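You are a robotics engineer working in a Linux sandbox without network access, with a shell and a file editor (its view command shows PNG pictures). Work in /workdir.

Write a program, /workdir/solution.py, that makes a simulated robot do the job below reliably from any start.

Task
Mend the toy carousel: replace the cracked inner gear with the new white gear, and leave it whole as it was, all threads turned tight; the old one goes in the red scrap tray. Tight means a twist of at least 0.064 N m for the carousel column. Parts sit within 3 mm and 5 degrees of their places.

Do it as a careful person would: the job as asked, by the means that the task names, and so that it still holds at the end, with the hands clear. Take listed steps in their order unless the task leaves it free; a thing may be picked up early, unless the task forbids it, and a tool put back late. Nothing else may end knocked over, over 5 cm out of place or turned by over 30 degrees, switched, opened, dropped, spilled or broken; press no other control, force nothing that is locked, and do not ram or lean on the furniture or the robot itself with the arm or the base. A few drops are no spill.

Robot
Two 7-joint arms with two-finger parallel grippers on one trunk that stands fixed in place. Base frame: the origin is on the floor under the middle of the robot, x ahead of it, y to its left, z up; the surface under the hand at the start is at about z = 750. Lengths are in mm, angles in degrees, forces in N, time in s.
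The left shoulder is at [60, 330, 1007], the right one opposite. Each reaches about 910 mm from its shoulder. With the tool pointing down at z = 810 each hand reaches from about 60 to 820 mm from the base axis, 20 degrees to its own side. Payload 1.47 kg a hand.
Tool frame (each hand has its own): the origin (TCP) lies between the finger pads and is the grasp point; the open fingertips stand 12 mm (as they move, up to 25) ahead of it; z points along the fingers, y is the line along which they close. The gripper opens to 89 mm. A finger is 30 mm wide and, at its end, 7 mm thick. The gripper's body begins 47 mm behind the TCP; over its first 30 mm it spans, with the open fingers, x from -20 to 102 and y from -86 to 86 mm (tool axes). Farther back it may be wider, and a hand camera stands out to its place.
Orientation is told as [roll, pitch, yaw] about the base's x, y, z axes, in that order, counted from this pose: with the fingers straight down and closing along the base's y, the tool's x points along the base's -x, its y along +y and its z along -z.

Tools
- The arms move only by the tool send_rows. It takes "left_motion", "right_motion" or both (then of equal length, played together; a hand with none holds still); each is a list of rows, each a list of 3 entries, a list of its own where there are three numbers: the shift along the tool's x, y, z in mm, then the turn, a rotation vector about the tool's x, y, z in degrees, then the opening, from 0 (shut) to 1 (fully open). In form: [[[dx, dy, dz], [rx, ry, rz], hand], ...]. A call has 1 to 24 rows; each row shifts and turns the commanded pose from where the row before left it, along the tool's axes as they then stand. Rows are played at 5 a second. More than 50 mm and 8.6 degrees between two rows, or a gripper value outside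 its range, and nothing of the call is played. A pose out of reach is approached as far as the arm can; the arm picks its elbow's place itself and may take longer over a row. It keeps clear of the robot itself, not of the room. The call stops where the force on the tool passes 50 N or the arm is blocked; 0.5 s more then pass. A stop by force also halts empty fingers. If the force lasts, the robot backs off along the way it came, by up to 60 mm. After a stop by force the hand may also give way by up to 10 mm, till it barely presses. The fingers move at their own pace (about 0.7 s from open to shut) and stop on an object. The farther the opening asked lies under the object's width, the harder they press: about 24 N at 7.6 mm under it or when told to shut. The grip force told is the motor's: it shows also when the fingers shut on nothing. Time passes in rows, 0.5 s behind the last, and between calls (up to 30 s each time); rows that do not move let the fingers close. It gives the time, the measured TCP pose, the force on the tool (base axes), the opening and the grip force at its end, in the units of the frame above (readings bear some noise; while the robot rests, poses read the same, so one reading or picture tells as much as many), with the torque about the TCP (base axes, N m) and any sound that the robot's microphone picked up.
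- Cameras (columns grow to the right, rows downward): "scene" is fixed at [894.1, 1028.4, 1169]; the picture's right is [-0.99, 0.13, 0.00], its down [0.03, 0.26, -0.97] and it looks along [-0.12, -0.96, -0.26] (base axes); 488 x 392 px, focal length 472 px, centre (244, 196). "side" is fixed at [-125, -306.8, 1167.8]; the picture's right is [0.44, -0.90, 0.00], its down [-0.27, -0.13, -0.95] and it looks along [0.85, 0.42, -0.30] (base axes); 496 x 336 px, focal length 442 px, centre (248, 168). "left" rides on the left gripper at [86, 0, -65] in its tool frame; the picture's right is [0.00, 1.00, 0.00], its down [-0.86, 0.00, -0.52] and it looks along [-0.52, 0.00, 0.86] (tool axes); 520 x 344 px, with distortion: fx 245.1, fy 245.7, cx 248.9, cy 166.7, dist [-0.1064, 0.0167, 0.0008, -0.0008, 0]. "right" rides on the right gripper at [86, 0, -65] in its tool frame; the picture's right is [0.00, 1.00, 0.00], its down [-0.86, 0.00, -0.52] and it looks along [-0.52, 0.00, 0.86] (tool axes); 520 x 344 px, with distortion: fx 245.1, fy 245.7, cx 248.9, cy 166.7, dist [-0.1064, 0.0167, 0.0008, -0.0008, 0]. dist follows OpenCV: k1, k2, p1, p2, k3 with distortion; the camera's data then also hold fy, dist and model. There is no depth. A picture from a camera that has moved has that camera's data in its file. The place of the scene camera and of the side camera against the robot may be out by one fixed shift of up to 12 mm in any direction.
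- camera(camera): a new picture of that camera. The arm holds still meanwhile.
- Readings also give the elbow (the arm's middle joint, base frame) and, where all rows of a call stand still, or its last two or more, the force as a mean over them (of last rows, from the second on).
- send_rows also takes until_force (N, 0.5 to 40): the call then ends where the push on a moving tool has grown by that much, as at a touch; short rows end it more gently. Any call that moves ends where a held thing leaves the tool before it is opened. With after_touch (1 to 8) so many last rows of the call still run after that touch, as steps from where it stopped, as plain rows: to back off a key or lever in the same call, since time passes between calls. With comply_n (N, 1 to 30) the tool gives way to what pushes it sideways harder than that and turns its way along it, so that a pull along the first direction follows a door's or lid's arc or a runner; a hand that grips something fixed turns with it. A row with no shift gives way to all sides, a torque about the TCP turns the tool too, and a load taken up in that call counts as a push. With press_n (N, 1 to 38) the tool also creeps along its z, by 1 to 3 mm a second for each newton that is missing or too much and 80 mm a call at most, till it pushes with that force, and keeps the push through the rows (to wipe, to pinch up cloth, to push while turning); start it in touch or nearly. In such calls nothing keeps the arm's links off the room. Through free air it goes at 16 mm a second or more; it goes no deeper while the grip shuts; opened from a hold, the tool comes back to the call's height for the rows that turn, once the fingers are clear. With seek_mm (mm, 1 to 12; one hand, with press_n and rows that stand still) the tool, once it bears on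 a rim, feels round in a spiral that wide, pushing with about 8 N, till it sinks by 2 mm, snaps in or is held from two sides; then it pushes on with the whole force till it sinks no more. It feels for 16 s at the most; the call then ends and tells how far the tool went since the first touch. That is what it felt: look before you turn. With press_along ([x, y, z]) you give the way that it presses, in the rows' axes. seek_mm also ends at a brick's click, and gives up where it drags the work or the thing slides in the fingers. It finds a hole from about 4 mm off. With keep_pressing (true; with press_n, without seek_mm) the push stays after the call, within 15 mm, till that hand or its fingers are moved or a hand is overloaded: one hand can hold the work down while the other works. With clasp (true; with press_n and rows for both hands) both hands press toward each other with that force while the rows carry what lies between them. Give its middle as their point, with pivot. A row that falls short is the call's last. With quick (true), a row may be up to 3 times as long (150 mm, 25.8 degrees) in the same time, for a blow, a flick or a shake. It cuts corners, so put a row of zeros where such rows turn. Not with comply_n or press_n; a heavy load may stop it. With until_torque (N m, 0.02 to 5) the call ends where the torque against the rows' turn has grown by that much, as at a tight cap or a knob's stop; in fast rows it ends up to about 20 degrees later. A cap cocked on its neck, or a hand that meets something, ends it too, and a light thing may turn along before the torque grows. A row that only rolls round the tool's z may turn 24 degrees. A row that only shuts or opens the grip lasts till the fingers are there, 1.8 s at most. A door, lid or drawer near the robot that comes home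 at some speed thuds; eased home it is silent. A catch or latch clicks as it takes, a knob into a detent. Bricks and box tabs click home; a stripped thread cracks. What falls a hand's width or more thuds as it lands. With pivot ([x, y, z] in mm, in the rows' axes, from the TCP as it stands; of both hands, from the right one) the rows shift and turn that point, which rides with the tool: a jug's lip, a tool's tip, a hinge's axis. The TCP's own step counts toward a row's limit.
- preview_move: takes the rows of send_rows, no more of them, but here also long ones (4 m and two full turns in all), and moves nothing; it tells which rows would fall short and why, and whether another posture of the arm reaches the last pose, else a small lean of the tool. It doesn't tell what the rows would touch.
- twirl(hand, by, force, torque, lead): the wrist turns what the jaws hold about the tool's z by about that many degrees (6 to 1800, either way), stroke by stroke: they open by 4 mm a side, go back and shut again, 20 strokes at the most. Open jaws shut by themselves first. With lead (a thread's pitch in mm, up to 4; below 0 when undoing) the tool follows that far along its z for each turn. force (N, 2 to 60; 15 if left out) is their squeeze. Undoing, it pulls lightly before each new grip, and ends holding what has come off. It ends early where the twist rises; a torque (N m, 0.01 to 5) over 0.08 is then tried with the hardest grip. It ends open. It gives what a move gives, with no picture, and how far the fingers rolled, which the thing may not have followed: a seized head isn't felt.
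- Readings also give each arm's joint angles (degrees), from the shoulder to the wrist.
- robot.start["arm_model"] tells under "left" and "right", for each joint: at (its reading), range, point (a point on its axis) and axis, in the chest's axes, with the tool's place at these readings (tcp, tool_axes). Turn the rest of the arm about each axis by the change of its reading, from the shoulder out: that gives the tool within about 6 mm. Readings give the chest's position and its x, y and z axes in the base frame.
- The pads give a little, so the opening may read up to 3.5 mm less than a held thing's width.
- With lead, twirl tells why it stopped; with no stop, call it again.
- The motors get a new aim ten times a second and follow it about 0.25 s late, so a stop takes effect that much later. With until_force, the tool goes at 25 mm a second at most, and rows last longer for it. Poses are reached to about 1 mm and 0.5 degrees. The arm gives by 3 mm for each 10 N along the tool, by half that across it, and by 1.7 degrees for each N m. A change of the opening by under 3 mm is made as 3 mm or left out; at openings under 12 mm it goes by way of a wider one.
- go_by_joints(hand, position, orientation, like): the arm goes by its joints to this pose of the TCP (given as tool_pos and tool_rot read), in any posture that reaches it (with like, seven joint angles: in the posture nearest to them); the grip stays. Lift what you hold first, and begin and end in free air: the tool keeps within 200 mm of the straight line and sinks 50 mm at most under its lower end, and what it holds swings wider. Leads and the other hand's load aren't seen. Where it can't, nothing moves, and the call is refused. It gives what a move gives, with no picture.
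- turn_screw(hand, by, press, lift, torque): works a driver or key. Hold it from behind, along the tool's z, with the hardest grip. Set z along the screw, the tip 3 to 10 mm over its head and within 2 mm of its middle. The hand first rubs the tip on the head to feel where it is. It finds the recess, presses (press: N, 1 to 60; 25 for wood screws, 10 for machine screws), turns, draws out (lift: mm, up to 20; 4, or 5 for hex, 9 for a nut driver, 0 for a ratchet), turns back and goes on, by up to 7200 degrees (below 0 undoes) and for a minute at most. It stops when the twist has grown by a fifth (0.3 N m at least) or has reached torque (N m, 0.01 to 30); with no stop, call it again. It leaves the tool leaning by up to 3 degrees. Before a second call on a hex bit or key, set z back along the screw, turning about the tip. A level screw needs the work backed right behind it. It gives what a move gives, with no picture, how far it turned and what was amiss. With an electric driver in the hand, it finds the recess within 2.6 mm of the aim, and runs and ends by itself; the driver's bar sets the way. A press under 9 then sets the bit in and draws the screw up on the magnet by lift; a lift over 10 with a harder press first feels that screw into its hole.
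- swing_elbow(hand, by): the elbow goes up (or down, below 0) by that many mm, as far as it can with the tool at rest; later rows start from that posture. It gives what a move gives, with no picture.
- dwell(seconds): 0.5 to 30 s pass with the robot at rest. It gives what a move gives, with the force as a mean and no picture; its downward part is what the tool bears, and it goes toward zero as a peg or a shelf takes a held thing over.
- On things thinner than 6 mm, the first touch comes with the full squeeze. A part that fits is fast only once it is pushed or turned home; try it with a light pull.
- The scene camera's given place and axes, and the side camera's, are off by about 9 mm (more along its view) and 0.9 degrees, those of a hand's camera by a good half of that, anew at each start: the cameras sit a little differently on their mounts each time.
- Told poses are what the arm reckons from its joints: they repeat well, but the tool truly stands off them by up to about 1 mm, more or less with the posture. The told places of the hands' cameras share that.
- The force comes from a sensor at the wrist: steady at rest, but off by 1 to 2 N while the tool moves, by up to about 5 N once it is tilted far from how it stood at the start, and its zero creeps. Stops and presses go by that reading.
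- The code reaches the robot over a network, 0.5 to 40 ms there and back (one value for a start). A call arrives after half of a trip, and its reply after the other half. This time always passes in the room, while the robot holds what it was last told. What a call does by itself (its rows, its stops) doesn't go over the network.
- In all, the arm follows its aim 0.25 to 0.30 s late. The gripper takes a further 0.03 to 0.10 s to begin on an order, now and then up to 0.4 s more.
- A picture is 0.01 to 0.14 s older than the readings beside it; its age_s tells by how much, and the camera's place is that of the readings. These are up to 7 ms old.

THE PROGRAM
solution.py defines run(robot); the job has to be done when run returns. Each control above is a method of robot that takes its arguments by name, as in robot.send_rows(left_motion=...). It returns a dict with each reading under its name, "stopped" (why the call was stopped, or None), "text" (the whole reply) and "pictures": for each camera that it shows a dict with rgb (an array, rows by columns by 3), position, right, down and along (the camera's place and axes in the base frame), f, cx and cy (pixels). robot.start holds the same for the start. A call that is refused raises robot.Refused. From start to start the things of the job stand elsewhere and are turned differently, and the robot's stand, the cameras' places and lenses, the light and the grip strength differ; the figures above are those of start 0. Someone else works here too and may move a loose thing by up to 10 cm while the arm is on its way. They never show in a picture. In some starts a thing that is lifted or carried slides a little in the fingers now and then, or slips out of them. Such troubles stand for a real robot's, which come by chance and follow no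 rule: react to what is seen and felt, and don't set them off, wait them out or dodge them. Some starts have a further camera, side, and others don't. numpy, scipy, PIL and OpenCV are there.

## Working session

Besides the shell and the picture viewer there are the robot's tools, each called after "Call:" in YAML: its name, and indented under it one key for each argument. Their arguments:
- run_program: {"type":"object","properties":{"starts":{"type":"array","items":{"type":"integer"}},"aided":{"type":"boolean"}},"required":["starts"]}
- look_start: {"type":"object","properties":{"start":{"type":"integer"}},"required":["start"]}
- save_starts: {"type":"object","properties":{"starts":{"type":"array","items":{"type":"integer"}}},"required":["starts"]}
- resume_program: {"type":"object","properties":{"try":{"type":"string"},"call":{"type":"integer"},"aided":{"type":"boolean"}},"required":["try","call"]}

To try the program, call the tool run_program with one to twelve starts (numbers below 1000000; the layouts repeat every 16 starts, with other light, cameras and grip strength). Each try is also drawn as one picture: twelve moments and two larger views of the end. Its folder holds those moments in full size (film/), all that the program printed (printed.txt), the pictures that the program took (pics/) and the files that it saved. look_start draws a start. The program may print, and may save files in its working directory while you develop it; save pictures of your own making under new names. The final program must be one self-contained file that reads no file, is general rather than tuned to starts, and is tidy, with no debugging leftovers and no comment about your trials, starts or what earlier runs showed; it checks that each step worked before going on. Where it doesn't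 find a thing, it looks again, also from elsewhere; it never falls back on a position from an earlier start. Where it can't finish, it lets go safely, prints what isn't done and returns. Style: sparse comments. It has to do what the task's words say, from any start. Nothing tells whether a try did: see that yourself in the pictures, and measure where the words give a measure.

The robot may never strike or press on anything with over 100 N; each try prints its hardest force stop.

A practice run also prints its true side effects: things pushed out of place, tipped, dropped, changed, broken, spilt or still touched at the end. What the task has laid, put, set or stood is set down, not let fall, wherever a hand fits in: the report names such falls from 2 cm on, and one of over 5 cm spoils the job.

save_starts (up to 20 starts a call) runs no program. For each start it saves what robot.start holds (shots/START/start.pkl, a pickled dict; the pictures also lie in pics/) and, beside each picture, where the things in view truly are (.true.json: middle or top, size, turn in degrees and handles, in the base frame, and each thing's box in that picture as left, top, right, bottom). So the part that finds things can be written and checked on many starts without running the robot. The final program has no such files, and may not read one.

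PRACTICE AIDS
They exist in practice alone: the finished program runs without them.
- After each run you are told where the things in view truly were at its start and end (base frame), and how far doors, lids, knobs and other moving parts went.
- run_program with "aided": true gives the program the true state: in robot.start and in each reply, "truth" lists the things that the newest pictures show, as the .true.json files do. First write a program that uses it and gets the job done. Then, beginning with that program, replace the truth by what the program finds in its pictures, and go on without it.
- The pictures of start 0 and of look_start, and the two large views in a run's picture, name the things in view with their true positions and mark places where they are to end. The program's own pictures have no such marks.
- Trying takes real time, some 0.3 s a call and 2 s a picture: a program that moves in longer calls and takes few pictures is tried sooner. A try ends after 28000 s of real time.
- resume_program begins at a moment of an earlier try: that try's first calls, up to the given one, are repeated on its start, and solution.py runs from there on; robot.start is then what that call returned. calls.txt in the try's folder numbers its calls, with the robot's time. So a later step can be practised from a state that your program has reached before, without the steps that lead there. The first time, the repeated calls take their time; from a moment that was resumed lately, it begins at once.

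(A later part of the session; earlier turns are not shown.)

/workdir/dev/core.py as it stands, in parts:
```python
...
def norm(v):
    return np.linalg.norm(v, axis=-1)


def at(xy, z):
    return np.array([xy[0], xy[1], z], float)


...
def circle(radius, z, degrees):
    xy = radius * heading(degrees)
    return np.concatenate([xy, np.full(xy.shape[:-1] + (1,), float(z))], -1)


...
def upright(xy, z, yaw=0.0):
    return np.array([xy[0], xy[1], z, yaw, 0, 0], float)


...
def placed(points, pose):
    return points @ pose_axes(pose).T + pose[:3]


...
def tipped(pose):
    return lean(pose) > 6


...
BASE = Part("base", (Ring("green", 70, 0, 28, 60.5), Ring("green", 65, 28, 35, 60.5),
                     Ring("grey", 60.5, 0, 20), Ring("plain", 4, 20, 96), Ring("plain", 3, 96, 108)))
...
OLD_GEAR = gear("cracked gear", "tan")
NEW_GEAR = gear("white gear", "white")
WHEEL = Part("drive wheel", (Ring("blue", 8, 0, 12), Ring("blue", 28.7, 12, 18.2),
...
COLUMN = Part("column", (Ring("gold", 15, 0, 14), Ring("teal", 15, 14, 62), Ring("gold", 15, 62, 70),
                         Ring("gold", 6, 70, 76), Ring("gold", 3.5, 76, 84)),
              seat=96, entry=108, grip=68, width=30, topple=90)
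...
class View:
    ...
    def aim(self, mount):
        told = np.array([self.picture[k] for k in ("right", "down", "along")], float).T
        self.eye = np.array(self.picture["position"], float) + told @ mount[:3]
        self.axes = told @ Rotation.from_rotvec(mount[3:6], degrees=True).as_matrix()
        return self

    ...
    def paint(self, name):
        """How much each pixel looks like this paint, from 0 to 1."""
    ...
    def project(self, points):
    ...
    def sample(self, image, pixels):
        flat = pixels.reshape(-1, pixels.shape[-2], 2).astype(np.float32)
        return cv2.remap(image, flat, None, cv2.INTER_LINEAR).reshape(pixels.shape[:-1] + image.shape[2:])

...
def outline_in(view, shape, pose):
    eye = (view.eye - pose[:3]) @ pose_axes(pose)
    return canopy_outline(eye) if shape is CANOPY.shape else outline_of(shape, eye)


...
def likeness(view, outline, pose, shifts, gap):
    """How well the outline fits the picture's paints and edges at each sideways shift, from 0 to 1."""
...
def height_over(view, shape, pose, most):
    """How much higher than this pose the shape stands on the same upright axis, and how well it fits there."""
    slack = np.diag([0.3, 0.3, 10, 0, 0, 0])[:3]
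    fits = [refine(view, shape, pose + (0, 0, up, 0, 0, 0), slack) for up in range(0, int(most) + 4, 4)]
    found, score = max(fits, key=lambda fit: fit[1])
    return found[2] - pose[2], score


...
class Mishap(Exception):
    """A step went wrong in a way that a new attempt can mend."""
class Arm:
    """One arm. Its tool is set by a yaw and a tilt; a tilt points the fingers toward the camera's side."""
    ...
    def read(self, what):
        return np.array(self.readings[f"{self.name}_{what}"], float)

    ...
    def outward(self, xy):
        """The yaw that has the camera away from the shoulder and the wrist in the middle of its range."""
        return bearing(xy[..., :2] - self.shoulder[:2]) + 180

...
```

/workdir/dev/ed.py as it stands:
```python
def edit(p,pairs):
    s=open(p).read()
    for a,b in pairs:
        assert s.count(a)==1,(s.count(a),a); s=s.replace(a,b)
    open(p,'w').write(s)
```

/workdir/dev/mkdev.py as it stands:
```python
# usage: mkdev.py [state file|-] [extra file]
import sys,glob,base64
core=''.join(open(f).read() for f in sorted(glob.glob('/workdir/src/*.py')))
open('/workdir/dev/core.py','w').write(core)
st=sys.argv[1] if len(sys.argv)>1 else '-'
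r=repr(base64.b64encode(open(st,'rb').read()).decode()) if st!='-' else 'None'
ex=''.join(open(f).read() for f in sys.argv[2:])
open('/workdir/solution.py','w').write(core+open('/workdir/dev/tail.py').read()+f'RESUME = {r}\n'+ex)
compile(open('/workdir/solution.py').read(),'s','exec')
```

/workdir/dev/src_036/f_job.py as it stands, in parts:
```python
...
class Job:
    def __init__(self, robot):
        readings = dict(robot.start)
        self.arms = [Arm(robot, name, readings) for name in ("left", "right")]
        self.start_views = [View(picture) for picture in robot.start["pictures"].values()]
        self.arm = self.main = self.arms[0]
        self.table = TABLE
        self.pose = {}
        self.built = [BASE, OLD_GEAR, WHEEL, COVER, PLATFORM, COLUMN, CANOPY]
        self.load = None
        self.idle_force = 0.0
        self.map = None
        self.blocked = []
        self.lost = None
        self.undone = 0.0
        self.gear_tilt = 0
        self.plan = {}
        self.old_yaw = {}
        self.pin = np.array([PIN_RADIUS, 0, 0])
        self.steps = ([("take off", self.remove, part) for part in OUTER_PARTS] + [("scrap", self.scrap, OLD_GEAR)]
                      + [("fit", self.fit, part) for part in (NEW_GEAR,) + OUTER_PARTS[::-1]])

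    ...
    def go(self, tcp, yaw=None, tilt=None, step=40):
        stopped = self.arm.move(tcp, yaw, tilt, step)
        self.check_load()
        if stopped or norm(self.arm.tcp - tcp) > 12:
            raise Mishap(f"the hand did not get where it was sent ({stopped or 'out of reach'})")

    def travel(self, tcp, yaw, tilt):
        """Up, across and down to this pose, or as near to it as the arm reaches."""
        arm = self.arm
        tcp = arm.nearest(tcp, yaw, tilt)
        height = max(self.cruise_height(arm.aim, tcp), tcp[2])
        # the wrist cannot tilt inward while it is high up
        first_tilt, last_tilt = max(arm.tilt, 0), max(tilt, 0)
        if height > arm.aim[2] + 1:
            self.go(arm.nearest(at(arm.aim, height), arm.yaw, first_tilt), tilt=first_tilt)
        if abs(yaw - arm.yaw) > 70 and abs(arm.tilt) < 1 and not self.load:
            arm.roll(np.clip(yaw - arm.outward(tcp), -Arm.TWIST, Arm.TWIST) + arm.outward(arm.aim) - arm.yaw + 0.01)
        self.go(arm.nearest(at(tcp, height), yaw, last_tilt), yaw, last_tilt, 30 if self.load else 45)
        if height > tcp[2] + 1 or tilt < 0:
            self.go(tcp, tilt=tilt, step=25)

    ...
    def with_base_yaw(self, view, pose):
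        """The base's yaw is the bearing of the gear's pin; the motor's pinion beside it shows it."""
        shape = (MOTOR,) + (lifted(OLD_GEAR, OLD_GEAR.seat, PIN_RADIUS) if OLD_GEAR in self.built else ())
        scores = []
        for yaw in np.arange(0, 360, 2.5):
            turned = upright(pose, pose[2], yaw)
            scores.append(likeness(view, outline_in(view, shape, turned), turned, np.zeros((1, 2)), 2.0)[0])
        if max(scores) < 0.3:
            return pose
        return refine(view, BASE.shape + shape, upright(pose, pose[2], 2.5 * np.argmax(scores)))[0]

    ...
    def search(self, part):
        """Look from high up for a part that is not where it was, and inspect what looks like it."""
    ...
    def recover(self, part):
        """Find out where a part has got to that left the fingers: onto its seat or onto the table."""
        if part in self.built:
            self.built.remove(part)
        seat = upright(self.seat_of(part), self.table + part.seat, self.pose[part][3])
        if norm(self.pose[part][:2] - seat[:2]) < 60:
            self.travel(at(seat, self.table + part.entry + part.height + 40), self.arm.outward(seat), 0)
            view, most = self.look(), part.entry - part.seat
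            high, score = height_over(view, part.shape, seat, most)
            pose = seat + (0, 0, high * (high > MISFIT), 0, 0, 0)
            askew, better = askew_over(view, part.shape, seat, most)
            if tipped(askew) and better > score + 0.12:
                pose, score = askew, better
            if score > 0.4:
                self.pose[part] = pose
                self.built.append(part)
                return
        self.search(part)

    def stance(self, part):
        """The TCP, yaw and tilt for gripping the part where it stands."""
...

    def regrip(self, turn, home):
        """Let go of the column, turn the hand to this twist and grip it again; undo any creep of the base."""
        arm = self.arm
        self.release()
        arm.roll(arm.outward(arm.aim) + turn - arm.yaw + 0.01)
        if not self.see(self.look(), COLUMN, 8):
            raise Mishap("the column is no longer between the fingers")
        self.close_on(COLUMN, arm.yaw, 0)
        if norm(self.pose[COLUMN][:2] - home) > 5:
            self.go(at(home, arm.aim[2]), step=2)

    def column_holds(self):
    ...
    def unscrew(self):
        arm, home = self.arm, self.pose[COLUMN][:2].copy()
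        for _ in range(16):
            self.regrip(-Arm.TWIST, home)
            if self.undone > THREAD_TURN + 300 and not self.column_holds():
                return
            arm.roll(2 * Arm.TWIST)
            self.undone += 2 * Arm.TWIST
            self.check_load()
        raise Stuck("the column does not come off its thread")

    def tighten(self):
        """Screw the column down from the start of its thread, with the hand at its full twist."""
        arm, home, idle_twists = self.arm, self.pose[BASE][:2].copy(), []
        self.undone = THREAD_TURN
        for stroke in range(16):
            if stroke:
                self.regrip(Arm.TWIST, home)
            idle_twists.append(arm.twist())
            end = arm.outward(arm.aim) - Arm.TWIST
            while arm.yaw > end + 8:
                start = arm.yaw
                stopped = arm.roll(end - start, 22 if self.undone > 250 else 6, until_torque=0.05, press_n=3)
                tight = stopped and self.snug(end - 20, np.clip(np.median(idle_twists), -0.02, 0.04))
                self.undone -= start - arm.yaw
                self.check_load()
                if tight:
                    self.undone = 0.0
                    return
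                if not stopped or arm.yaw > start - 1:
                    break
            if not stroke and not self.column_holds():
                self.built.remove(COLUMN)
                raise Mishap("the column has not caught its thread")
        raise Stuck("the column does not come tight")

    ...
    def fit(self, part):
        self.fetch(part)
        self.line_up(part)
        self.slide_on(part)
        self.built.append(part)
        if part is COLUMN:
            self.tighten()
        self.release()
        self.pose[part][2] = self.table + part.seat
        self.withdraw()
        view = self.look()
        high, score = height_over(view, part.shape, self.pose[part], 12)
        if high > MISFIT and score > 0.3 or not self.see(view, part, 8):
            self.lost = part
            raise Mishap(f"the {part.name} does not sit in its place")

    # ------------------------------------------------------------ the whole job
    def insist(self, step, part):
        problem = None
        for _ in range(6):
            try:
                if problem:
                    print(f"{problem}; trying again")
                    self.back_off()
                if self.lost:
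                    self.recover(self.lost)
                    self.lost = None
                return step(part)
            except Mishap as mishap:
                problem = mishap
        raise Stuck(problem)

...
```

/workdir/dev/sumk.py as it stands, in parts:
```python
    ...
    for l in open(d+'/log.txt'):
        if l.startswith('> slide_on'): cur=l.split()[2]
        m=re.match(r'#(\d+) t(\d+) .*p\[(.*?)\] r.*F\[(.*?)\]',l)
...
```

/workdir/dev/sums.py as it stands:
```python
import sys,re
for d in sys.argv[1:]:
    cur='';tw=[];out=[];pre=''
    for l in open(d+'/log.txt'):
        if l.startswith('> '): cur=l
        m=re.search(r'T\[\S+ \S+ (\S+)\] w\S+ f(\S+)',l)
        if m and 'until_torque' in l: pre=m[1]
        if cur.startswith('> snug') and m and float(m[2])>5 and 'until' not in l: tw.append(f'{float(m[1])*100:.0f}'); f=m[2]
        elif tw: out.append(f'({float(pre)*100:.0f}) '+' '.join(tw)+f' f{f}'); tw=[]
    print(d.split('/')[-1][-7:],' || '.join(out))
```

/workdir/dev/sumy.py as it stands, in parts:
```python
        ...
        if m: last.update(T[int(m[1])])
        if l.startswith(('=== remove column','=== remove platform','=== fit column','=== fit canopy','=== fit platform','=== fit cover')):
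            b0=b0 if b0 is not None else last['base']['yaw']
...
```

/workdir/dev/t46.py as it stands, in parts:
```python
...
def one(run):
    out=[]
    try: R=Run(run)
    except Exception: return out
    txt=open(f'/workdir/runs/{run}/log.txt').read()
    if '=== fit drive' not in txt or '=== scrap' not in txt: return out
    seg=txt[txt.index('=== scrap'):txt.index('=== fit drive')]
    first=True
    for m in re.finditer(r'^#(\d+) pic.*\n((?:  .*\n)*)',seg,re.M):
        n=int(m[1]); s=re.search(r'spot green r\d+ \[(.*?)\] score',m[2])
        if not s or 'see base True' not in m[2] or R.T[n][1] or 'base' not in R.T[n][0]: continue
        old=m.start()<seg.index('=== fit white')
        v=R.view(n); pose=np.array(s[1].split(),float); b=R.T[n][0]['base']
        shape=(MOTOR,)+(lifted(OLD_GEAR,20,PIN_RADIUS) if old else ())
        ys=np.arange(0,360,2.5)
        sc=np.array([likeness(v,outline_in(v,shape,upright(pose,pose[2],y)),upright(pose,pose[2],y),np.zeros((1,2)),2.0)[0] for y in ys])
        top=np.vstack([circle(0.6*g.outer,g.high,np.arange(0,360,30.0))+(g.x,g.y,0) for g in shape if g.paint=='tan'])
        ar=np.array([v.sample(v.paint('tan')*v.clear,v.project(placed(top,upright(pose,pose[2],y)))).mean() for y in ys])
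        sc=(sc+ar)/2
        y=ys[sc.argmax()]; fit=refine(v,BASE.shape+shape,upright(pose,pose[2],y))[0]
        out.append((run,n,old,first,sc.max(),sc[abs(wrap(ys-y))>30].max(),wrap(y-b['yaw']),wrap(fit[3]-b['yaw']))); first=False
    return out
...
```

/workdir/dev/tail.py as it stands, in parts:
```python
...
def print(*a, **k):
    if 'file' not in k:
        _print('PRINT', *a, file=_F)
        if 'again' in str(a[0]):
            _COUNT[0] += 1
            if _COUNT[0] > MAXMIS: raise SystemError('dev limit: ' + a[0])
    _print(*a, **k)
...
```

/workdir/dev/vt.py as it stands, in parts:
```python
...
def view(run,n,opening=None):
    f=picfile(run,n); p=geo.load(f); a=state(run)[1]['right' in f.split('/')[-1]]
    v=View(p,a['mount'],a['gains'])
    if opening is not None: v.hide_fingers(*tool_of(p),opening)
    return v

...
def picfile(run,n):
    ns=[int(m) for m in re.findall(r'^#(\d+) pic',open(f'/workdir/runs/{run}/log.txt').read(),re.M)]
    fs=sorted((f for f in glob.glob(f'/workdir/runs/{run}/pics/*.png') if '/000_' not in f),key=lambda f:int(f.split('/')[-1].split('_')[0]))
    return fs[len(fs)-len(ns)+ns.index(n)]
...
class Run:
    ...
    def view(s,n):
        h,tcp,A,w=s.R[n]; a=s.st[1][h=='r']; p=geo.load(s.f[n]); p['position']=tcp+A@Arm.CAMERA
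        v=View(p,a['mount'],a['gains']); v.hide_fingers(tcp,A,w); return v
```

```bash
cd /workdir; PYTHONPATH=dev python - <<'E'
from ed import edit
edit('src/f_job.py',[('''        scores = []
        for yaw in np.arange(0, 360, 2.5):
            turned = upright(pose, pose[2], yaw)
            scores.append(likeness(view, outline_in(view, shape, turned), turned, np.zeros((1, 2)), 2.0)[0])
        if max(scores) < 0.3:
''','''        tops = np.vstack([circle(0.6 * ring.outer, ring.high, np.arange(0, 360, 30.0)) + (ring.x, ring.y, 0)
                          for ring in shape if ring.paint == "tan"])
        scores = []
        for yaw in np.arange(0, 360, 2.5):
            turned = upright(pose, pose[2], yaw)
            edges = likeness(view, outline_in(view, shape, turned), turned, np.zeros((1, 2)), 2.0)[0]
            scores.append(edges + view.sample(view.paint("tan") * view.clear, view.project(placed(tops, turned))).mean())
        if max(scores) < 0.84:
'''),
('''        """Find out where a part has got to that left the fingers: onto its seat or onto the table."""
        if part in self.built:
''','''        """Find out where a part has got to that left the fingers: onto its seat or onto the table."""
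        self.lost = part
        if part in self.built:
'''),
('''            self.travel(at(seat, self.table + part.entry + part.height + 40), self.arm.outward(seat), 0)
''','''            above = max(part.entry + part.height, BASE.height) + 40
            self.travel(at(seat, self.table + above), self.arm.outward(seat), 0)
'''),
('''                self.built.append(part)
                return
        self.search(part)
''','''                self.built.append(part)
        if part not in self.built:
            self.search(part)
        self.lost = None
'''),
('''            self.lost = part
            raise Mishap(f"the {part.name} does not sit in its place")
''','''            self.recover(part)
            if part not in self.built or tipped(self.pose[part]) or self.pose[part][2] > self.table + part.seat:
                raise Mishap(f"the {part.name} does not sit in its place")
'''),
('''                    self.recover(self.lost)
                    self.lost = None
''','''                    self.recover(self.lost)
''')])
E
awk 'length>120{print FILENAME": "FNR}' src/*.py; cd dev; cat > t47.py <<'E'
from vt import *
# post-fit height checks
import collections
S=collections.defaultdict(list)
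for f in sorted(glob.glob('/workdir/runs/03[058]_*/log.txt')+glob.glob('/workdir/runs/02[89]_*/log.txt')):
    txt=open(f).read()
    for seg in txt.split('=== ')[1:]:
        if seg.startswith('fit'):
            m=re.search(r'height_over (\S+) score (\S+)',seg[seg.find('> slide_on'):])
            if m: S[seg[4:seg.index(' at')]].append((float(m[1]),float(m[2])))
for k,v in S.items():
    v=np.array(v); print(k,len(v),'high',np.percentile(v[:,0],[0,10,50,90,100]),'score',np.percentile(v[:,1],[0,10,50,100]))
# gear from the height of the base inspection
for d in sorted(glob.glob('/workdir/runs/038_*')):
    run=d.split('/')[-1]; R=Run(run); txt=open(d+'/log.txt').read()
    seg=txt[txt.index('=== fit drive'):txt.index('=== fit cover')]
    n=int(re.findall(r'^#(\d+) pic',seg[seg.index('> line_up'):],re.M)[0]); t=R.T[n][0].get('white gear')
    if t:
        v=R.view(n); print(run,R.R[n][1][2],np.round(height_over(v,NEW_GEAR.shape,upright(t['centre'],769.5),22),2))
E
python t47.py
```

```text
src/f_job.py: 279
white gear 35 high [-0.5  -0.06  0.8   3.38  5.3 ] score [0.21 0.31 0.37 0.57]
drive wheel 35 high [-2.4  -2.32 -0.7   1.36  2.2 ] score [0.54 0.58 0.64 0.71]
cover 35 high [-0.8  -0.56 -0.1   0.3   0.6 ] score [0.6  0.63 0.68 0.76]
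platform 35 high [-0.5  -0.3  -0.1   0.26  0.5 ] score [0.48 0.6  0.71 0.86]
column 35 high [-1.1  -0.8  -0.2   0.26  0.4 ] score [0.35 0.38 0.49 0.78]
canopy 35 high [-0.7  -0.26 -0.1   0.16  0.3 ] score [0.85 0.89 0.93 0.97]
038_start83 939.0 [5.4 0.1]
038_start84 938.2 [3.62 0.31]
038_start85 939.6 [2.05 0.23]
038_start86 939.7 [1.04 0.66]
038_start87 940.7 [1.84 0.61]
038_start88 940.5 [5.44 0.17]
038_start89 940.5 [3.96 0.66]
038_start90 940.0 [5.84 0.26]
038_start91 940.2 [3.74 0.31]
038_start92 940.1 [3.45 0.61]
038_start93 940.1 [-1.59  0.57]
038_start94 939.3 [6.61 0.18]
```

```bash
cd /workdir; PYTHONPATH=dev python - <<'E'
from ed import edit
edit('src/f_job.py',[('''        scores = []
        for yaw in np.arange(0, 360, 2.5):''','''        tan, scores = view.paint("tan") * view.clear, []
        for yaw in np.arange(0, 360, 2.5):'''),
('view.sample(view.paint("tan") * view.clear, view.project(placed(tops','view.sample(tan, view.project(placed(tops')])
E
awk 'length>120{print FILENAME": "FNR}' src/*.py; python dev/mkdev.py -; python dev/sums.py runs/038_* | cut -c1-160
```

```text
start83 (-6) 8 8 9 9 10 10 11 12 11 11 f25.7
start84 (-1) 8 9 9 10 10 10 10 11 11 11 11 13 f27.6
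start85 (1) 1 1 1 f21.7 || (-3) 4 6 4 6 5 7 5 8 7 9 7 9 10 10 10 11 12 f22.1
start86 (-6) 5 5 7 6 9 8 9 8 11 9 11 12 f21.7
start87 (-8) 7 6 7 8 8 7 9 9 10 10 11 9 10 9 9 10 14 f27.9
start88 (-4) 8 8 10 9 10 10 11 11 10 12 13 f28.1
start89 (-7) 7 7 7 9 8 10 10 10 9 11 13 f23.5
start90 (-4) 8 6 7 7 9 9 11 10 10 10 12 12 13 f21.0
start91 (-7) 7 6 7 8 9 7 10 10 10 9 11 9 11 10 f28.1
start92 (3) 7 8 8 9 8 10 10 11 11 11 11 13 f27.8
start93 (1) 0 1 1 f25.8 || (-5) 6 7 7 7 7 8 9 9 9 10 11 11 f26.0
start94 (-8) 8 8 9 8 9 9 11 9 12 12 f27.4
```

Call:
run_program:
  starts: [85,95,96,97,98,99,100,101,102,103,104,105]
  aided: true

```text
start 85: the program ran to its end; ended at 575 s after 475 calls; force stops 0; side effects: none; picture: runs/039_start85/film.png
truly, at the start (base frame, mm): carousel base middle [647.0, 126.0, 804.0], turned -132.0 degrees; white gear middle [759.0, 356.0, 766.0], turned -75.0 degrees; carousel cover middle [647.0, 126.0, 799.0], turned -132.0 degrees; horse platform middle [647.0, 126.0, 855.0], turned -132.0 degrees; striped canopy middle [647.0, 126.0, 941.0], turned -132.0 degrees; carousel column middle [647.0, 126.0, 888.0], turned -132.0 degrees; scrap tray top [697.0, -118.0, 754.0], turned -51.0 degrees; red scrap tray middle [697.0, -118.0, 759.0], turned -51.0 degrees
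truly, at the end (base frame, mm): carousel base middle [637.0, 123.0, 804.0], turned -134.0 degrees; white gear middle [612.0, 97.0, 782.0], turned 71.0 degrees; carousel cover middle [637.0, 123.0, 799.0], turned -129.0 degrees; horse platform middle [637.0, 123.0, 855.0], turned -129.0 degrees; striped canopy middle [638.0, 123.0, 941.0], turned -132.0 degrees; carousel column middle [637.0, 123.0, 889.0], turned 9.0 degrees; cracked inner gear middle [692.0, -114.0, 766.0], turned 145.0 degrees; scrap tray top [697.0, -118.0, 754.0], turned -51.0 degrees
truly, parts that move: drive stick turns from 0 (shut) to 25 (open) degrees: -0 at the start, -0 to -0 on the way, -0 at the end; rear wheels turns from 0 (shut) to 360 (open) degrees: 0 at the start, 0 to 0 on the way, 0 at the end; front wheels turns from 0 (shut) to 360 (open) degrees: 0 at the start, 0 to 0 on the way, 0 at the end

start 95: the program ran to its end; ended at 572 s after 479 calls; force stops 0; side effects: none; picture: runs/039_start95/film.png
truly, at the start (base frame, mm): carousel base middle [468.0, 378.0, 804.0], turned -113.0 degrees; white gear middle [463.0, 651.0, 766.0], turned -92.0 degrees; carousel cover middle [468.0, 378.0, 799.0], turned -113.0 degrees; horse platform middle [468.0, 378.0, 855.0], turned -113.0 degrees; striped canopy middle [468.0, 378.0, 941.0], turned -113.0 degrees; carousel column middle [468.0, 378.0, 888.0], turned -113.0 degrees; scrap tray top [478.0, 125.0, 754.0], turned -87.0 degrees; red scrap tray middle [478.0, 125.0, 759.0], turned -87.0 degrees
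truly, at the end (base frame, mm): carousel base middle [467.0, 378.0, 804.0], turned -112.0 degrees; white gear middle [454.0, 345.0, 782.0], turned -62.0 degrees; carousel cover middle [467.0, 378.0, 799.0], turned -112.0 degrees; horse platform middle [467.0, 379.0, 855.0], turned 157.0 degrees; striped canopy middle [467.0, 379.0, 941.0], turned -113.0 degrees; carousel column middle [467.0, 378.0, 889.0], turned 73.0 degrees; cracked inner gear middle [478.0, 126.0, 766.0], turned 154.0 degrees; scrap tray top [478.0, 125.0, 754.0], turned -87.0 degrees; blue spares dish middle [463.0, 651.0, 759.0], turned -92.0 degrees
truly, parts that move: drive stick turns from 0 (shut) to 25 (open) degrees: -0 at the start, -0 to -0 on the way, -0 at the end; front wheels turns from 0 (shut) to 360 (open) degrees: 0 at the start, 0 to 0 on the way, 0 at the end; rear wheels turns from 0 (shut) to 360 (open) degrees: 0 at the start, 0 to 0 on the way, 0 at the end; pink box lid turns from 0 (shut) to 115 (open) degrees: -0 at the start, -0 to -0 on the way, -0 at the end

start 96: the program ran to its end; ended at 650 s after 514 calls; force stops 0; side effects: none; picture: runs/039_start96/film.png
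truly, at the start (base frame, mm): carousel base middle [592.0, 6.0, 804.0], turned -122.0 degrees; white gear middle [806.0, 197.0, 766.0], turned -134.0 degrees; carousel cover middle [592.0, 6.0, 799.0], turned -122.0 degrees; horse platform middle [592.0, 6.0, 855.0], turned -122.0 degrees; striped canopy middle [592.0, 6.0, 941.0], turned -122.0 degrees; carousel column middle [592.0, 6.0, 888.0], turned -122.0 degrees; scrap tray top [498.0, -185.0, 754.0], turned -160.0 degrees; red scrap tray middle [498.0, -185.0, 759.0], turned -160.0 degrees
truly, at the end (base frame, mm): carousel base middle [594.0, 3.0, 804.0], turned -123.0 degrees; white gear middle [574.0, -27.0, 782.0], turned -65.0 degrees; carousel cover middle [594.0, 2.0, 799.0], turned -125.0 degrees; horse platform middle [595.0, 3.0, 855.0], turned -122.0 degrees; striped canopy middle [594.0, 3.0, 941.0], turned -62.0 degrees; carousel column middle [594.0, 3.0, 889.0], turned 61.0 degrees; cracked inner gear middle [497.0, -185.0, 766.0], turned -50.0 degrees; scrap tray top [498.0, -185.0, 754.0], turned -160.0 degrees
truly, parts that move: drive stick turns from 0 (shut) to 25 (open) degrees: -0 at the start, -0 to -0 on the way, -0 at the end; front wheels turns from 0 (shut) to 360 (open) degrees: 0 at the start, 0 to 0 on the way, 0 at the end; rear wheels turns from 0 (shut) to 360 (open) degrees: 0 at the start, 0 to 0 on the way, 0 at the end

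start 97: the program ran to its end; ended at 613 s after 504 calls; force stops 0; side effects: none; picture: runs/039_start97/film.png
truly, at the start (base frame, mm): carousel base middle [479.0, 370.0, 804.0], turned -72.0 degrees; white gear middle [476.0, 582.0, 766.0], turned -85.0 degrees; carousel cover middle [479.0, 370.0, 799.0], turned -72.0 degrees; horse platform middle [479.0, 370.0, 855.0], turned -72.0 degrees; striped canopy middle [479.0, 370.0, 941.0], turned -72.0 degrees; carousel column middle [479.0, 370.0, 888.0], turned -72.0 degrees; scrap tray top [532.0, 147.0, 754.0], turned -79.0 degrees; blue spares dish middle [476.0, 582.0, 759.0], turned -85.0 degrees; red scrap tray middle [532.0, 147.0, 759.0], turned -79.0 degrees
truly, at the end (base frame, mm): carousel base middle [480.0, 370.0, 804.0], turned -72.0 degrees; carousel cover middle [480.0, 370.0, 799.0], turned -71.0 degrees; horse platform middle [480.0, 370.0, 855.0], turned -72.0 degrees; striped canopy middle [480.0, 370.0, 941.0], turned -72.0 degrees; carousel column middle [480.0, 370.0, 889.0], turned 136.0 degrees; cracked inner gear middle [533.0, 146.0, 766.0], turned -22.0 degrees; scrap tray top [532.0, 147.0, 754.0], turned -79.0 degrees; blue spares dish middle [476.0, 582.0, 759.0], turned -85.0 degrees
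truly, parts that move: drive stick turns from 0 (shut) to 25 (open) degrees: -0 at the start, -0 to -0 on the way, -0 at the end; rear wheels turns from 0 (shut) to 360 (open) degrees: 0 at the start, 0 to 0 on the way, 0 at the end; front wheels turns from 0 (shut) to 360 (open) degrees: 0 at the start, 0 to 0 on the way, 0 at the end; light button slides from 0 (shut) to 3 (open) mm: -0 at the start, -0 to -0 on the way, -0 at the end

start 98: the program ran to its end; ended at 641 s after 528 calls; force stops 0; side effects: none; picture: runs/039_start98/film.png
truly, at the start (base frame, mm): carousel base middle [656.0, 107.0, 804.0], turned -131.0 degrees; white gear middle [874.0, 251.0, 766.0], turned -107.0 degrees; carousel cover middle [656.0, 107.0, 799.0], turned -131.0 degrees; horse platform middle [656.0, 107.0, 855.0], turned -131.0 degrees; striped canopy middle [656.0, 107.0, 941.0], turned -131.0 degrees; carousel column middle [656.0, 107.0, 888.0], turned -131.0 degrees; scrap tray top [608.0, -82.0, 754.0], turned -143.0 degrees; red scrap tray middle [608.0, -82.0, 759.0], turned -143.0 degrees
truly, at the end (base frame, mm): carousel base middle [656.0, 107.0, 804.0], turned -131.0 degrees; white gear middle [633.0, 80.0, 782.0], turned -45.0 degrees; carousel cover middle [656.0, 107.0, 799.0], turned -131.0 degrees; horse platform middle [657.0, 107.0, 855.0], turned -131.0 degrees; striped canopy middle [656.0, 107.0, 941.0], turned -132.0 degrees; carousel column middle [656.0, 107.0, 889.0], turned 55.0 degrees; cracked inner gear middle [607.0, -81.0, 766.0], turned 143.0 degrees; scrap tray top [608.0, -82.0, 754.0], turned -143.0 degrees
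truly, parts that move: drive stick turns from 0 (shut) to 25 (open) degrees: -0 at the start, -0 to -0 on the way, -0 at the end; front wheels turns from 0 (shut) to 360 (open) degrees: 0 at the start, 0 to 0 on the way, 0 at the end; rear wheels turns from 0 (shut) to 360 (open) degrees: 0 at the start, 0 to 0 on the way, 0 at the end

start 99: the program ran to its end; ended at 650 s after 501 calls; force stops 0; side effects: none; picture: runs/039_start99/film.png
truly, at the start (base frame, mm): carousel base middle [665.0, 94.0, 804.0], turned -154.0 degrees; white gear middle [824.0, 240.0, 766.0], turned -150.0 degrees; carousel cover middle [665.0, 94.0, 799.0], turned -154.0 degrees; horse platform middle [665.0, 94.0, 855.0], turned -154.0 degrees; striped canopy middle [665.0, 94.0, 941.0], turned -154.0 degrees; carousel column middle [665.0, 94.0, 888.0], turned -154.0 degrees; scrap tray top [500.0, -36.0, 754.0], turned -141.0 degrees; red scrap tray middle [500.0, -36.0, 759.0], turned -141.0 degrees
truly, at the end (base frame, mm): carousel base middle [662.0, 93.0, 804.0], turned -154.0 degrees; white gear middle [630.0, 77.0, 782.0], turned -89.0 degrees; carousel cover middle [663.0, 92.0, 799.0], turned -152.0 degrees; horse platform middle [662.0, 92.0, 855.0], turned -152.0 degrees; striped canopy middle [663.0, 92.0, 941.0], turned -154.0 degrees; carousel column middle [662.0, 93.0, 889.0], turned 34.0 degrees; cracked inner gear middle [498.0, -36.0, 766.0], turned 131.0 degrees; scrap tray top [500.0, -36.0, 754.0], turned -141.0 degrees
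truly, parts that move: drive stick turns from 0 (shut) to 25 (open) degrees: -0 at the start, -0 to -0 on the way, -0 at the end; rear wheels turns from 0 (shut) to 360 (open) degrees: 0 at the start, 0 to 0 on the way, 0 at the end; front wheels turns from 0 (shut) to 360 (open) degrees: 0 at the start, 0 to 0 on the way, 0 at the end

start 100: the program ran to its end; ended at 676 s after 534 calls; force stops 0; side effects: none; picture: runs/039_start100/film.png
truly, at the start (base frame, mm): carousel base middle [642.0, -142.0, 804.0], turned -139.0 degrees; white gear middle [819.0, 165.0, 766.0], turned -159.0 degrees; carousel cover middle [642.0, -142.0, 799.0], turned -139.0 degrees; horse platform middle [642.0, -142.0, 855.0], turned -139.0 degrees; striped canopy middle [642.0, -142.0, 941.0], turned -139.0 degrees; carousel column middle [642.0, -142.0, 888.0], turned -139.0 degrees; scrap tray top [485.0, -232.0, 754.0], turned -125.0 degrees; red scrap tray middle [485.0, -232.0, 759.0], turned -125.0 degrees
truly, at the end (base frame, mm): carousel base middle [644.0, -141.0, 804.0], turned -140.0 degrees; white gear middle [616.0, -164.0, 782.0], turned 172.0 degrees; carousel cover middle [644.0, -142.0, 799.0], turned -141.0 degrees; horse platform middle [644.0, -141.0, 855.0], turned -141.0 degrees; striped canopy middle [644.0, -142.0, 941.0], turned -139.0 degrees; carousel column middle [644.0, -141.0, 889.0], turned 52.0 degrees; cracked inner gear middle [484.0, -232.0, 766.0], turned -167.0 degrees; scrap tray top [485.0, -232.0, 754.0], turned -125.0 degrees
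truly, parts that move: rear wheels turns from 0 (shut) to 360 (open) degrees: 0 at the start, 0 to 0 on the way, 0 at the end; drive stick turns from 0 (shut) to 25 (open) degrees: -0 at the start, -0 to -0 on the way, -0 at the end; front wheels turns from 0 (shut) to 360 (open) degrees: 0 at the start, 0 to 0 on the way, 0 at the end; light button slides from 0 (shut) to 3 (open) mm: -0 at the start, -0 to -0 on the way, -0 at the end; blue pencil case lid turns from 0 (shut) to 115 (open) degrees: -0 at the start, -0 to -0 on the way, -0 at the end

start 101: the program ran to its end; ended at 615 s after 486 calls; force stops 0; side effects: none; picture: runs/039_start101/film.png
truly, at the start (base frame, mm): carousel base middle [647.0, 126.0, 804.0], turned -132.0 degrees; white gear middle [759.0, 356.0, 766.0], turned -75.0 degrees; carousel cover middle [647.0, 126.0, 799.0], turned -132.0 degrees; horse platform middle [647.0, 126.0, 855.0], turned -132.0 degrees; striped canopy middle [647.0, 126.0, 941.0], turned -132.0 degrees; carousel column middle [647.0, 126.0, 888.0], turned -132.0 degrees; scrap tray top [697.0, -118.0, 754.0], turned -51.0 degrees
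truly, at the end (base frame, mm): carousel base middle [651.0, 129.0, 804.0], turned -130.0 degrees; white gear middle [628.0, 101.0, 782.0], turned 70.0 degrees; carousel cover middle [652.0, 129.0, 799.0], turned -131.0 degrees; horse platform middle [652.0, 129.0, 855.0], turned -127.0 degrees; striped canopy middle [651.0, 129.0, 941.0], turned -132.0 degrees; carousel column middle [651.0, 129.0, 889.0], turned 55.0 degrees; cracked inner gear middle [692.0, -114.0, 766.0], turned 145.0 degrees; scrap tray top [697.0, -118.0, 754.0], turned -51.0 degrees
truly, parts that move: drive stick turns from 0 (shut) to 25 (open) degrees: -0 at the start, -0 to -0 on the way, -0 at the end; rear wheels turns from 0 (shut) to 360 (open) degrees: 0 at the start, 0 to 0 on the way, 0 at the end

start 102: the program ran to its end; ended at 755 s after 587 calls; force stops 0; side effects: none; picture: runs/039_start102/film.png
truly, at the start (base frame, mm): carousel base middle [631.0, -63.0, 804.0], turned -92.0 degrees; white gear middle [821.0, 85.0, 766.0], turned -148.0 degrees; carousel cover middle [631.0, -63.0, 799.0], turned -92.0 degrees; horse platform middle [631.0, -63.0, 855.0], turned -92.0 degrees; striped canopy middle [631.0, -63.0, 941.0], turned -92.0 degrees; carousel column middle [631.0, -63.0, 888.0], turned -92.0 degrees; scrap tray top [568.0, -263.0, 754.0], turned -139.0 degrees; red scrap tray middle [568.0, -263.0, 759.0], turned -139.0 degrees
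truly, at the end (base frame, mm): carousel base middle [628.0, -61.0, 804.0], turned -88.0 degrees; white gear middle [629.0, -97.0, 782.0], turned -54.0 degrees; blue drive wheel middle [628.0, -61.0, 797.0], turned -85.0 degrees; carousel cover middle [628.0, -61.0, 799.0], turned -88.0 degrees; horse platform middle [628.0, -61.0, 855.0], turned -88.0 degrees; striped canopy middle [628.0, -62.0, 941.0], turned -93.0 degrees; carousel column middle [628.0, -61.0, 889.0], turned 140.0 degrees; cracked inner gear middle [567.0, -263.0, 766.0], turned -172.0 degrees; scrap tray top [568.0, -263.0, 754.0], turned -139.0 degrees
truly, parts that move: drive stick turns from 0 (shut) to 25 (open) degrees: -0 at the start, -0 to -0 on the way, -0 at the end; rear wheels turns from 0 (shut) to 360 (open) degrees: 0 at the start, 0 to 0 on the way, 0 at the end; front wheels turns from 0 (shut) to 360 (open) degrees: 0 at the start, 0 to 0 on the way, 0 at the end; pink box lid turns from 0 (shut) to 115 (open) degrees: -0 at the start, -0 to -0 on the way, -0 at the end
the white gear slipped out of the fingers; trying again

start 103: the program ran to its end; ended at 592 s after 489 calls; force stops 0; side effects: none; picture: runs/039_start103/film.png
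truly, at the start (base frame, mm): carousel base middle [676.0, 140.0, 804.0], turned -107.0 degrees; white gear middle [773.0, 334.0, 766.0], turned -83.0 degrees; carousel cover middle [676.0, 140.0, 799.0], turned -107.0 degrees; horse platform middle [676.0, 140.0, 855.0], turned -107.0 degrees; striped canopy middle [676.0, 140.0, 941.0], turned -107.0 degrees; carousel column middle [676.0, 140.0, 888.0], turned -107.0 degrees; scrap tray top [683.0, -107.0, 754.0], turned -93.0 degrees
truly, at the end (base frame, mm): carousel base middle [680.0, 137.0, 804.0], turned -111.0 degrees; white gear middle [667.0, 104.0, 782.0], turned -103.0 degrees; carousel cover middle [681.0, 137.0, 799.0], turned -111.0 degrees; horse platform middle [680.0, 137.0, 855.0], turned -113.0 degrees; striped canopy middle [680.0, 137.0, 941.0], turned -107.0 degrees; carousel column middle [680.0, 137.0, 889.0], turned 74.0 degrees; cracked inner gear middle [683.0, -105.0, 766.0], turned -35.0 degrees; scrap tray top [683.0, -107.0, 754.0], turned -93.0 degrees
truly, parts that move: rear wheels turns from 0 (shut) to 360 (open) degrees: 0 at the start, 0 to 0 on the way, 0 at the end; front wheels turns from 0 (shut) to 360 (open) degrees: 0 at the start, 0 to 0 on the way, 0 at the end; drive stick turns from 0 (shut) to 25 (open) degrees: -0 at the start, -0 to -0 on the way, -0 at the end

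start 104: the program ran to its end; ended at 610 s after 498 calls; force stops 0; side effects: none; picture: runs/039_start104/film.png
truly, at the start (base frame, mm): carousel base middle [679.0, 58.0, 804.0], turned 164.0 degrees; white gear middle [921.0, 201.0, 766.0], turned -135.0 degrees; carousel cover middle [679.0, 58.0, 799.0], turned 164.0 degrees; horse platform middle [679.0, 58.0, 855.0], turned 164.0 degrees; striped canopy middle [679.0, 58.0, 941.0], turned 164.0 degrees; carousel column middle [679.0, 58.0, 888.0], turned 164.0 degrees; scrap tray top [541.0, -152.0, 754.0], turned -108.0 degrees; red scrap tray middle [541.0, -152.0, 759.0], turned -108.0 degrees
truly, at the end (base frame, mm): carousel base middle [676.0, 55.0, 804.0], turned 170.0 degrees; white gear middle [641.0, 61.0, 782.0], turned -135.0 degrees; carousel cover middle [677.0, 56.0, 799.0], turned 167.0 degrees; horse platform middle [677.0, 55.0, 855.0], turned -173.0 degrees; striped canopy middle [676.0, 55.0, 941.0], turned 164.0 degrees; carousel column middle [676.0, 55.0, 889.0], turned -6.0 degrees; cracked inner gear middle [540.0, -151.0, 766.0], turned 135.0 degrees; scrap tray top [541.0, -152.0, 754.0], turned -108.0 degrees
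truly, parts that move: drive stick turns from 0 (shut) to 25 (open) degrees: -0 at the start, -0 to -0 on the way, -0 at the end; rear wheels turns from 0 (shut) to 360 (open) degrees: 0 at the start, 0 to 0 on the way, 0 at the end; front wheels turns from 0 (shut) to 360 (open) degrees: 0 at the start, 0 to 0 on the way, 0 at the end

start 105: the program ran to its end; ended at 684 s after 539 calls; force stops 0; side effects: none; picture: runs/039_start105/film.png
truly, at the start (base frame, mm): carousel base middle [649.0, 51.0, 804.0], turned -128.0 degrees; white gear middle [797.0, 170.0, 766.0], turned -107.0 degrees; carousel cover middle [649.0, 51.0, 799.0], turned -128.0 degrees; horse platform middle [649.0, 51.0, 855.0], turned -128.0 degrees; striped canopy middle [649.0, 51.0, 941.0], turned -128.0 degrees; carousel column middle [649.0, 51.0, 888.0], turned -128.0 degrees; scrap tray top [426.0, -102.0, 754.0], turned -166.0 degrees; red scrap tray middle [426.0, -102.0, 759.0], turned -166.0 degrees
truly, at the end (base frame, mm): carousel base middle [649.0, 51.0, 804.0], turned -127.0 degrees; white gear middle [627.0, 22.0, 782.0], turned 48.0 degrees; carousel cover middle [649.0, 52.0, 799.0], turned -128.0 degrees; horse platform middle [649.0, 51.0, 855.0], turned -129.0 degrees; striped canopy middle [649.0, 51.0, 941.0], turned -128.0 degrees; carousel column middle [649.0, 51.0, 889.0], turned 59.0 degrees; cracked inner gear middle [425.0, -101.0, 766.0], turned 122.0 degrees; scrap tray top [426.0, -102.0, 754.0], turned -166.0 degrees
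truly, parts that move: drive stick turns from 0 (shut) to 25 (open) degrees: -0 at the start, -0 to -0 on the way, -0 at the end; rear wheels turns from 0 (shut) to 360 (open) degrees: 0 at the start, 0 to 0 on the way, 0 at the end; front wheels turns from 0 (shut) to 360 (open) degrees: 0 at the start, 0 to 0 on the way, 0 at the end
the platform slipped out of the fingers; trying again
```

```bash
cd /workdir; python dev/sumr.py runs/039_* | sed 's/snug([^)]*)//g; s/@[0-9]*//g' | cut -c1-300 | grep -v '^$'; cat dev/sumr.py | head -40
```

```text
039_start100 |rem:cano |rem:colu rg9 |rem:plat |rem:cove |rem:driv |scr:crac |fit:whit seek803 |fit:driv seek826 |fit:cove |fit:plat seek854 |fit:colu rg6  B[3,3,0] |fit:cano 
039_start101 |rem:cano |rem:colu rg9 B[3,2,4] |rem:plat |rem:cove |rem:driv d-2.6/0.79 |scr:crac d-2.1/0.65 |fit:whit seek802 |fit:driv seek825 |fit:cove |fit:plat |fit:colu rg6  |fit:cano 
039_start102 |rem:cano d3.0/0.79 |rem:colu rg9 |rem:plat |rem:cove |rem:driv |scr:crac |fit:whit "the white gear slipped out of the fingers" search roll |fit:driv seek827 |fit:cove |fit:plat seek872 seek855 |fit:colu seek919 rg6  B[-3,2,4] |fit:cano 
039_start103 |rem:cano |rem:colu rg9 |rem:plat |rem:cove |rem:driv |scr:crac |fit:whit |fit:driv |fit:cove |fit:plat seek855 |fit:colu rg6  B[4,-3,-4] |fit:cano nostill 
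039_start104 |rem:cano |rem:colu rg9 d2.1/0.81 |rem:plat |rem:cove |rem:driv |scr:crac |fit:whit |fit:driv |fit:cove |fit:plat |fit:colu rg6  B[-4,-2,3] |fit:cano 
039_start105 |rem:cano |rem:colu rg9 |rem:plat |rem:cove |rem:driv |scr:crac |fit:whit |fit:driv seek826 |fit:cove |fit:plat SND:commanded pose is now the measured one heard: thud "the platform slipped out of the fingers" search seek855 |fit:colu  rg6  |fit:cano 
039_start85 |rem:cano |rem:colu rg9 |rem:plat |rem:cove |rem:driv |scr:crac |fit:whit seek802 B[-8,-1,-5] |fit:driv |fit:cove |fit:plat |fit:colu rg6  B[-2,-2,3] |fit:cano 
039_start95 |rem:cano |rem:colu rg9 d1.7/0.67 |rem:plat |rem:cove |rem:driv |scr:crac d-1.9/0.59 |fit:whit seek803 |fit:driv d3.7/0.76 |fit:cove |fit:plat |fit:colu rg6  |fit:cano 
039_start96 |rem:cano |rem:colu rg9 |rem:plat |rem:cove |rem:driv |scr:crac |fit:whit |fit:driv seek824 |fit:cove |fit:plat seek854 |fit:colu rg6  B[3,-3,-1] |fit:cano 
039_start97 |rem:cano |rem:colu rg9 |rem:plat |rem:cove |rem:driv |scr:crac |fit:whit |fit:driv search |fit:cove |fit:plat |fit:colu rg6  |fit:cano 
039_start98 |rem:cano |rem:colu rg9 |rem:plat |rem:cove |rem:driv |scr:crac |fit:whit roll |fit:driv |fit:cove |fit:plat seek855 |fit:colu rg3  rg3  |fit:cano 
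039_start99 |rem:cano |rem:colu rg9 |rem:plat |rem:cove |rem:driv |scr:crac |fit:whit seek802 |fit:driv |fit:cove |fit:plat seek878 seek878 seek855 |fit:colu rg6  |fit:cano 
import sys,re,glob,numpy as np
for d in sys.argv[1:]:
    L=open(d+'/log.txt').read().split('\n'); T={}
    try: T={t[0]:t[1] for t in map(eval,open(d+'/truth.txt'))}
    except Exception: pass
    out=[]; last=None; base=None; cur=''; tw=[]; slide=None
    for l in L:
        m=re.match(r'#(\d+) pic',l)
        if m and 'base' in T.get(int(m[1]),{}):
            b=T[int(m[1])]['base']; base=np.array(b['centre'][:2]+[b['yaw']])
            if last is None: last=base
        if l.startswith('===') or l is L[-1] or l.startswith('> tighten'):
            if base is not None and np.abs((base-last+180)%360-180).max()>2.5: out.append(f'B{(base-last).astype(int).tolist()}'.replace(' ',''))
            last=base
            if l.startswith('==='): w=l.split(); out.append('|'+w[1][:3]+':'+w[2][:4]+'@'+w[-1])
        m=re.match(r'   drop (\S+) match (\S+)',l)
        if m and abs(float(m[1]))>1.5 and float(m[2])>.5 and (m[1],)!=slide: out.append(f'd{m[1]}/{m[2]}'); slide=(m[1],)
        if 'seek_mm' in l: out.append('seek'+re.search(r'p\[\S+ \S+ (\d+)',l)[1])
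        elif 'press_n=6' in l: out.append('press')
        elif 'press_n=3' in l and 'until_torque' not in l: out.append('roll')
        if l.startswith('PRINT'): out.append('"'+l[6:].replace('; trying again','')+'"')
        if l.startswith('> search'): out.append('search')
        if 'still_there False' in l: out.append('nostill')
        if l.startswith('> regrip'):
            if out and out[-1].startswith('rg'): out[-1]=f'rg{int(out[-1][2:])+1}'
            else: out.append('rg1')
        if l.startswith('> '): cur=l
        if cur.startswith('> snug') and re.match(r'#\d+ t',l) and float(re.search(r' f(\S+)',l)[1])>5: tw.append(re.search(r'T\[\S+ \S+ (\S+)\]',l)[1][:-1].replace('0.','.'))
        elif tw: out.append('snug('+' '.join(tw[-6:])+f' n{len(tw)})'); tw=[]
        if any(w in l.lower() for w in('thud','click','cracks','sound')): out.append('SND:'+l[-50:])
    print(d.split('/')[-1],*out,'\n')
```

```bash
cd /workdir; PYTHONPATH=dev python - <<'E'
from ed import edit
edit('src/f_job.py',[('''    def regrip(self, turn, home):''','''    def regrip(self, turn):'''),
('''        if norm(self.pose[COLUMN][:2] - home) > 5:
            self.go(at(home, arm.aim[2]), step=2)
''','''        creep = norm(self.pose[COLUMN][:2] - self.home)
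        if creep > 20:  # not creep: someone has moved the carousel
            self.home = self.pose[COLUMN][:2].copy()
        elif creep > 2.5:
            self.go(at(self.home, arm.aim[2]), step=2)
'''),
('''        arm, home = self.arm, self.pose[COLUMN][:2].copy()
        for _ in range(16):
            self.regrip(-Arm.TWIST, home)
''','''        arm = self.arm
        self.home = self.pose[COLUMN][:2].copy()
        for _ in range(16):
            self.regrip(-Arm.TWIST)
'''),
('''        arm, home, idle_twists = self.arm, self.pose[BASE][:2].copy(), []
''','''        arm, idle_twists = self.arm, []
'''),
('self.regrip(Arm.TWIST, home)','self.regrip(Arm.TWIST)'),
('''        self.arm = self.main = self.arms[0]
''','''        self.arm = self.main = self.fetcher = self.arms[0]
'''),
('''        self.map = None
''','''        self.map = None
        self.home = None
''')])
E
awk '/=== fit platform/{f=1} /=== fit column/{f=0} f' runs/039_start105/log.txt | cut -c1-200 | grep -v "spot\|pic " | grep -B6 -A22 slipped | grep -v "l1  p"
```

```text
   see platform True [762.1 332.0 750.5 47.3] moved 0.1 ERR [-0.9 1.0] true [763.0, 331.0, 781.0] yaw -133.0 tilt 0
#378 t472 l3  p[762.1 332.0 806.2] r[0.3 0.0 -177.8] F[-0.8 0.1 -1.5] T[-0.010 -0.120 0.010] w32.1 f27.9  
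> line_up platform
#379 t474 l3  p[760.1 332.3 913.5] r[0.3 0.1 -177.8] F[-0.9 0.1 -0.3] T[-0.010 -0.140 0.020] w20.4 f0.0 STOP the held thing left the tool; the commanded pose is now the measured one heard: thud
PRINT the platform slipped out of the fingers; trying again
> back_off
> recover platform
> search platform
#383 t479 l6  p[647.4 332.3 1150.2] r[-0.2 0.2 -177.7] F[-0.6 0.3 -0.1] T[-0.030 -0.090 0.030] w38.4 f0.0  
#384 t481 l5  p[659.2 332.6 1148.6] r[-0.1 30.9 -179.9] F[-0.4 0.1 -0.5] T[0.020 -0.100 0.010] w38.4 f0.1  
     matches [760 325 750] 0.45 [760 325 750] 0.45
> inspect platform
#387 t486 l7  p[759.0 323.8 882.2] r[0.4 -0.1 179.5] F[-0.8 0.3 -0.2] T[-0.050 -0.120 0.010] w38.4 f0.1  
   see platform True [759.2 324.0 750.2 47.2] moved 0.8 ERR [0.2 1.0] true [759.0, 323.0, 781.0] yaw -134.0 tilt 0
> fetch platform
> grasp platform
> hover platform
   see platform True [759.1 324.1 750.4 47.2] moved 0.1 ERR [0.1 1.1] true [759.0, 323.0, 781.0] yaw -134.0 tilt 0
```

```bash
cd /workdir; python dev/mkdev.py -; python -m pyflakes dev/core.py 2>&1 | head
```

```text
python3.13: No module named pyflakes
```

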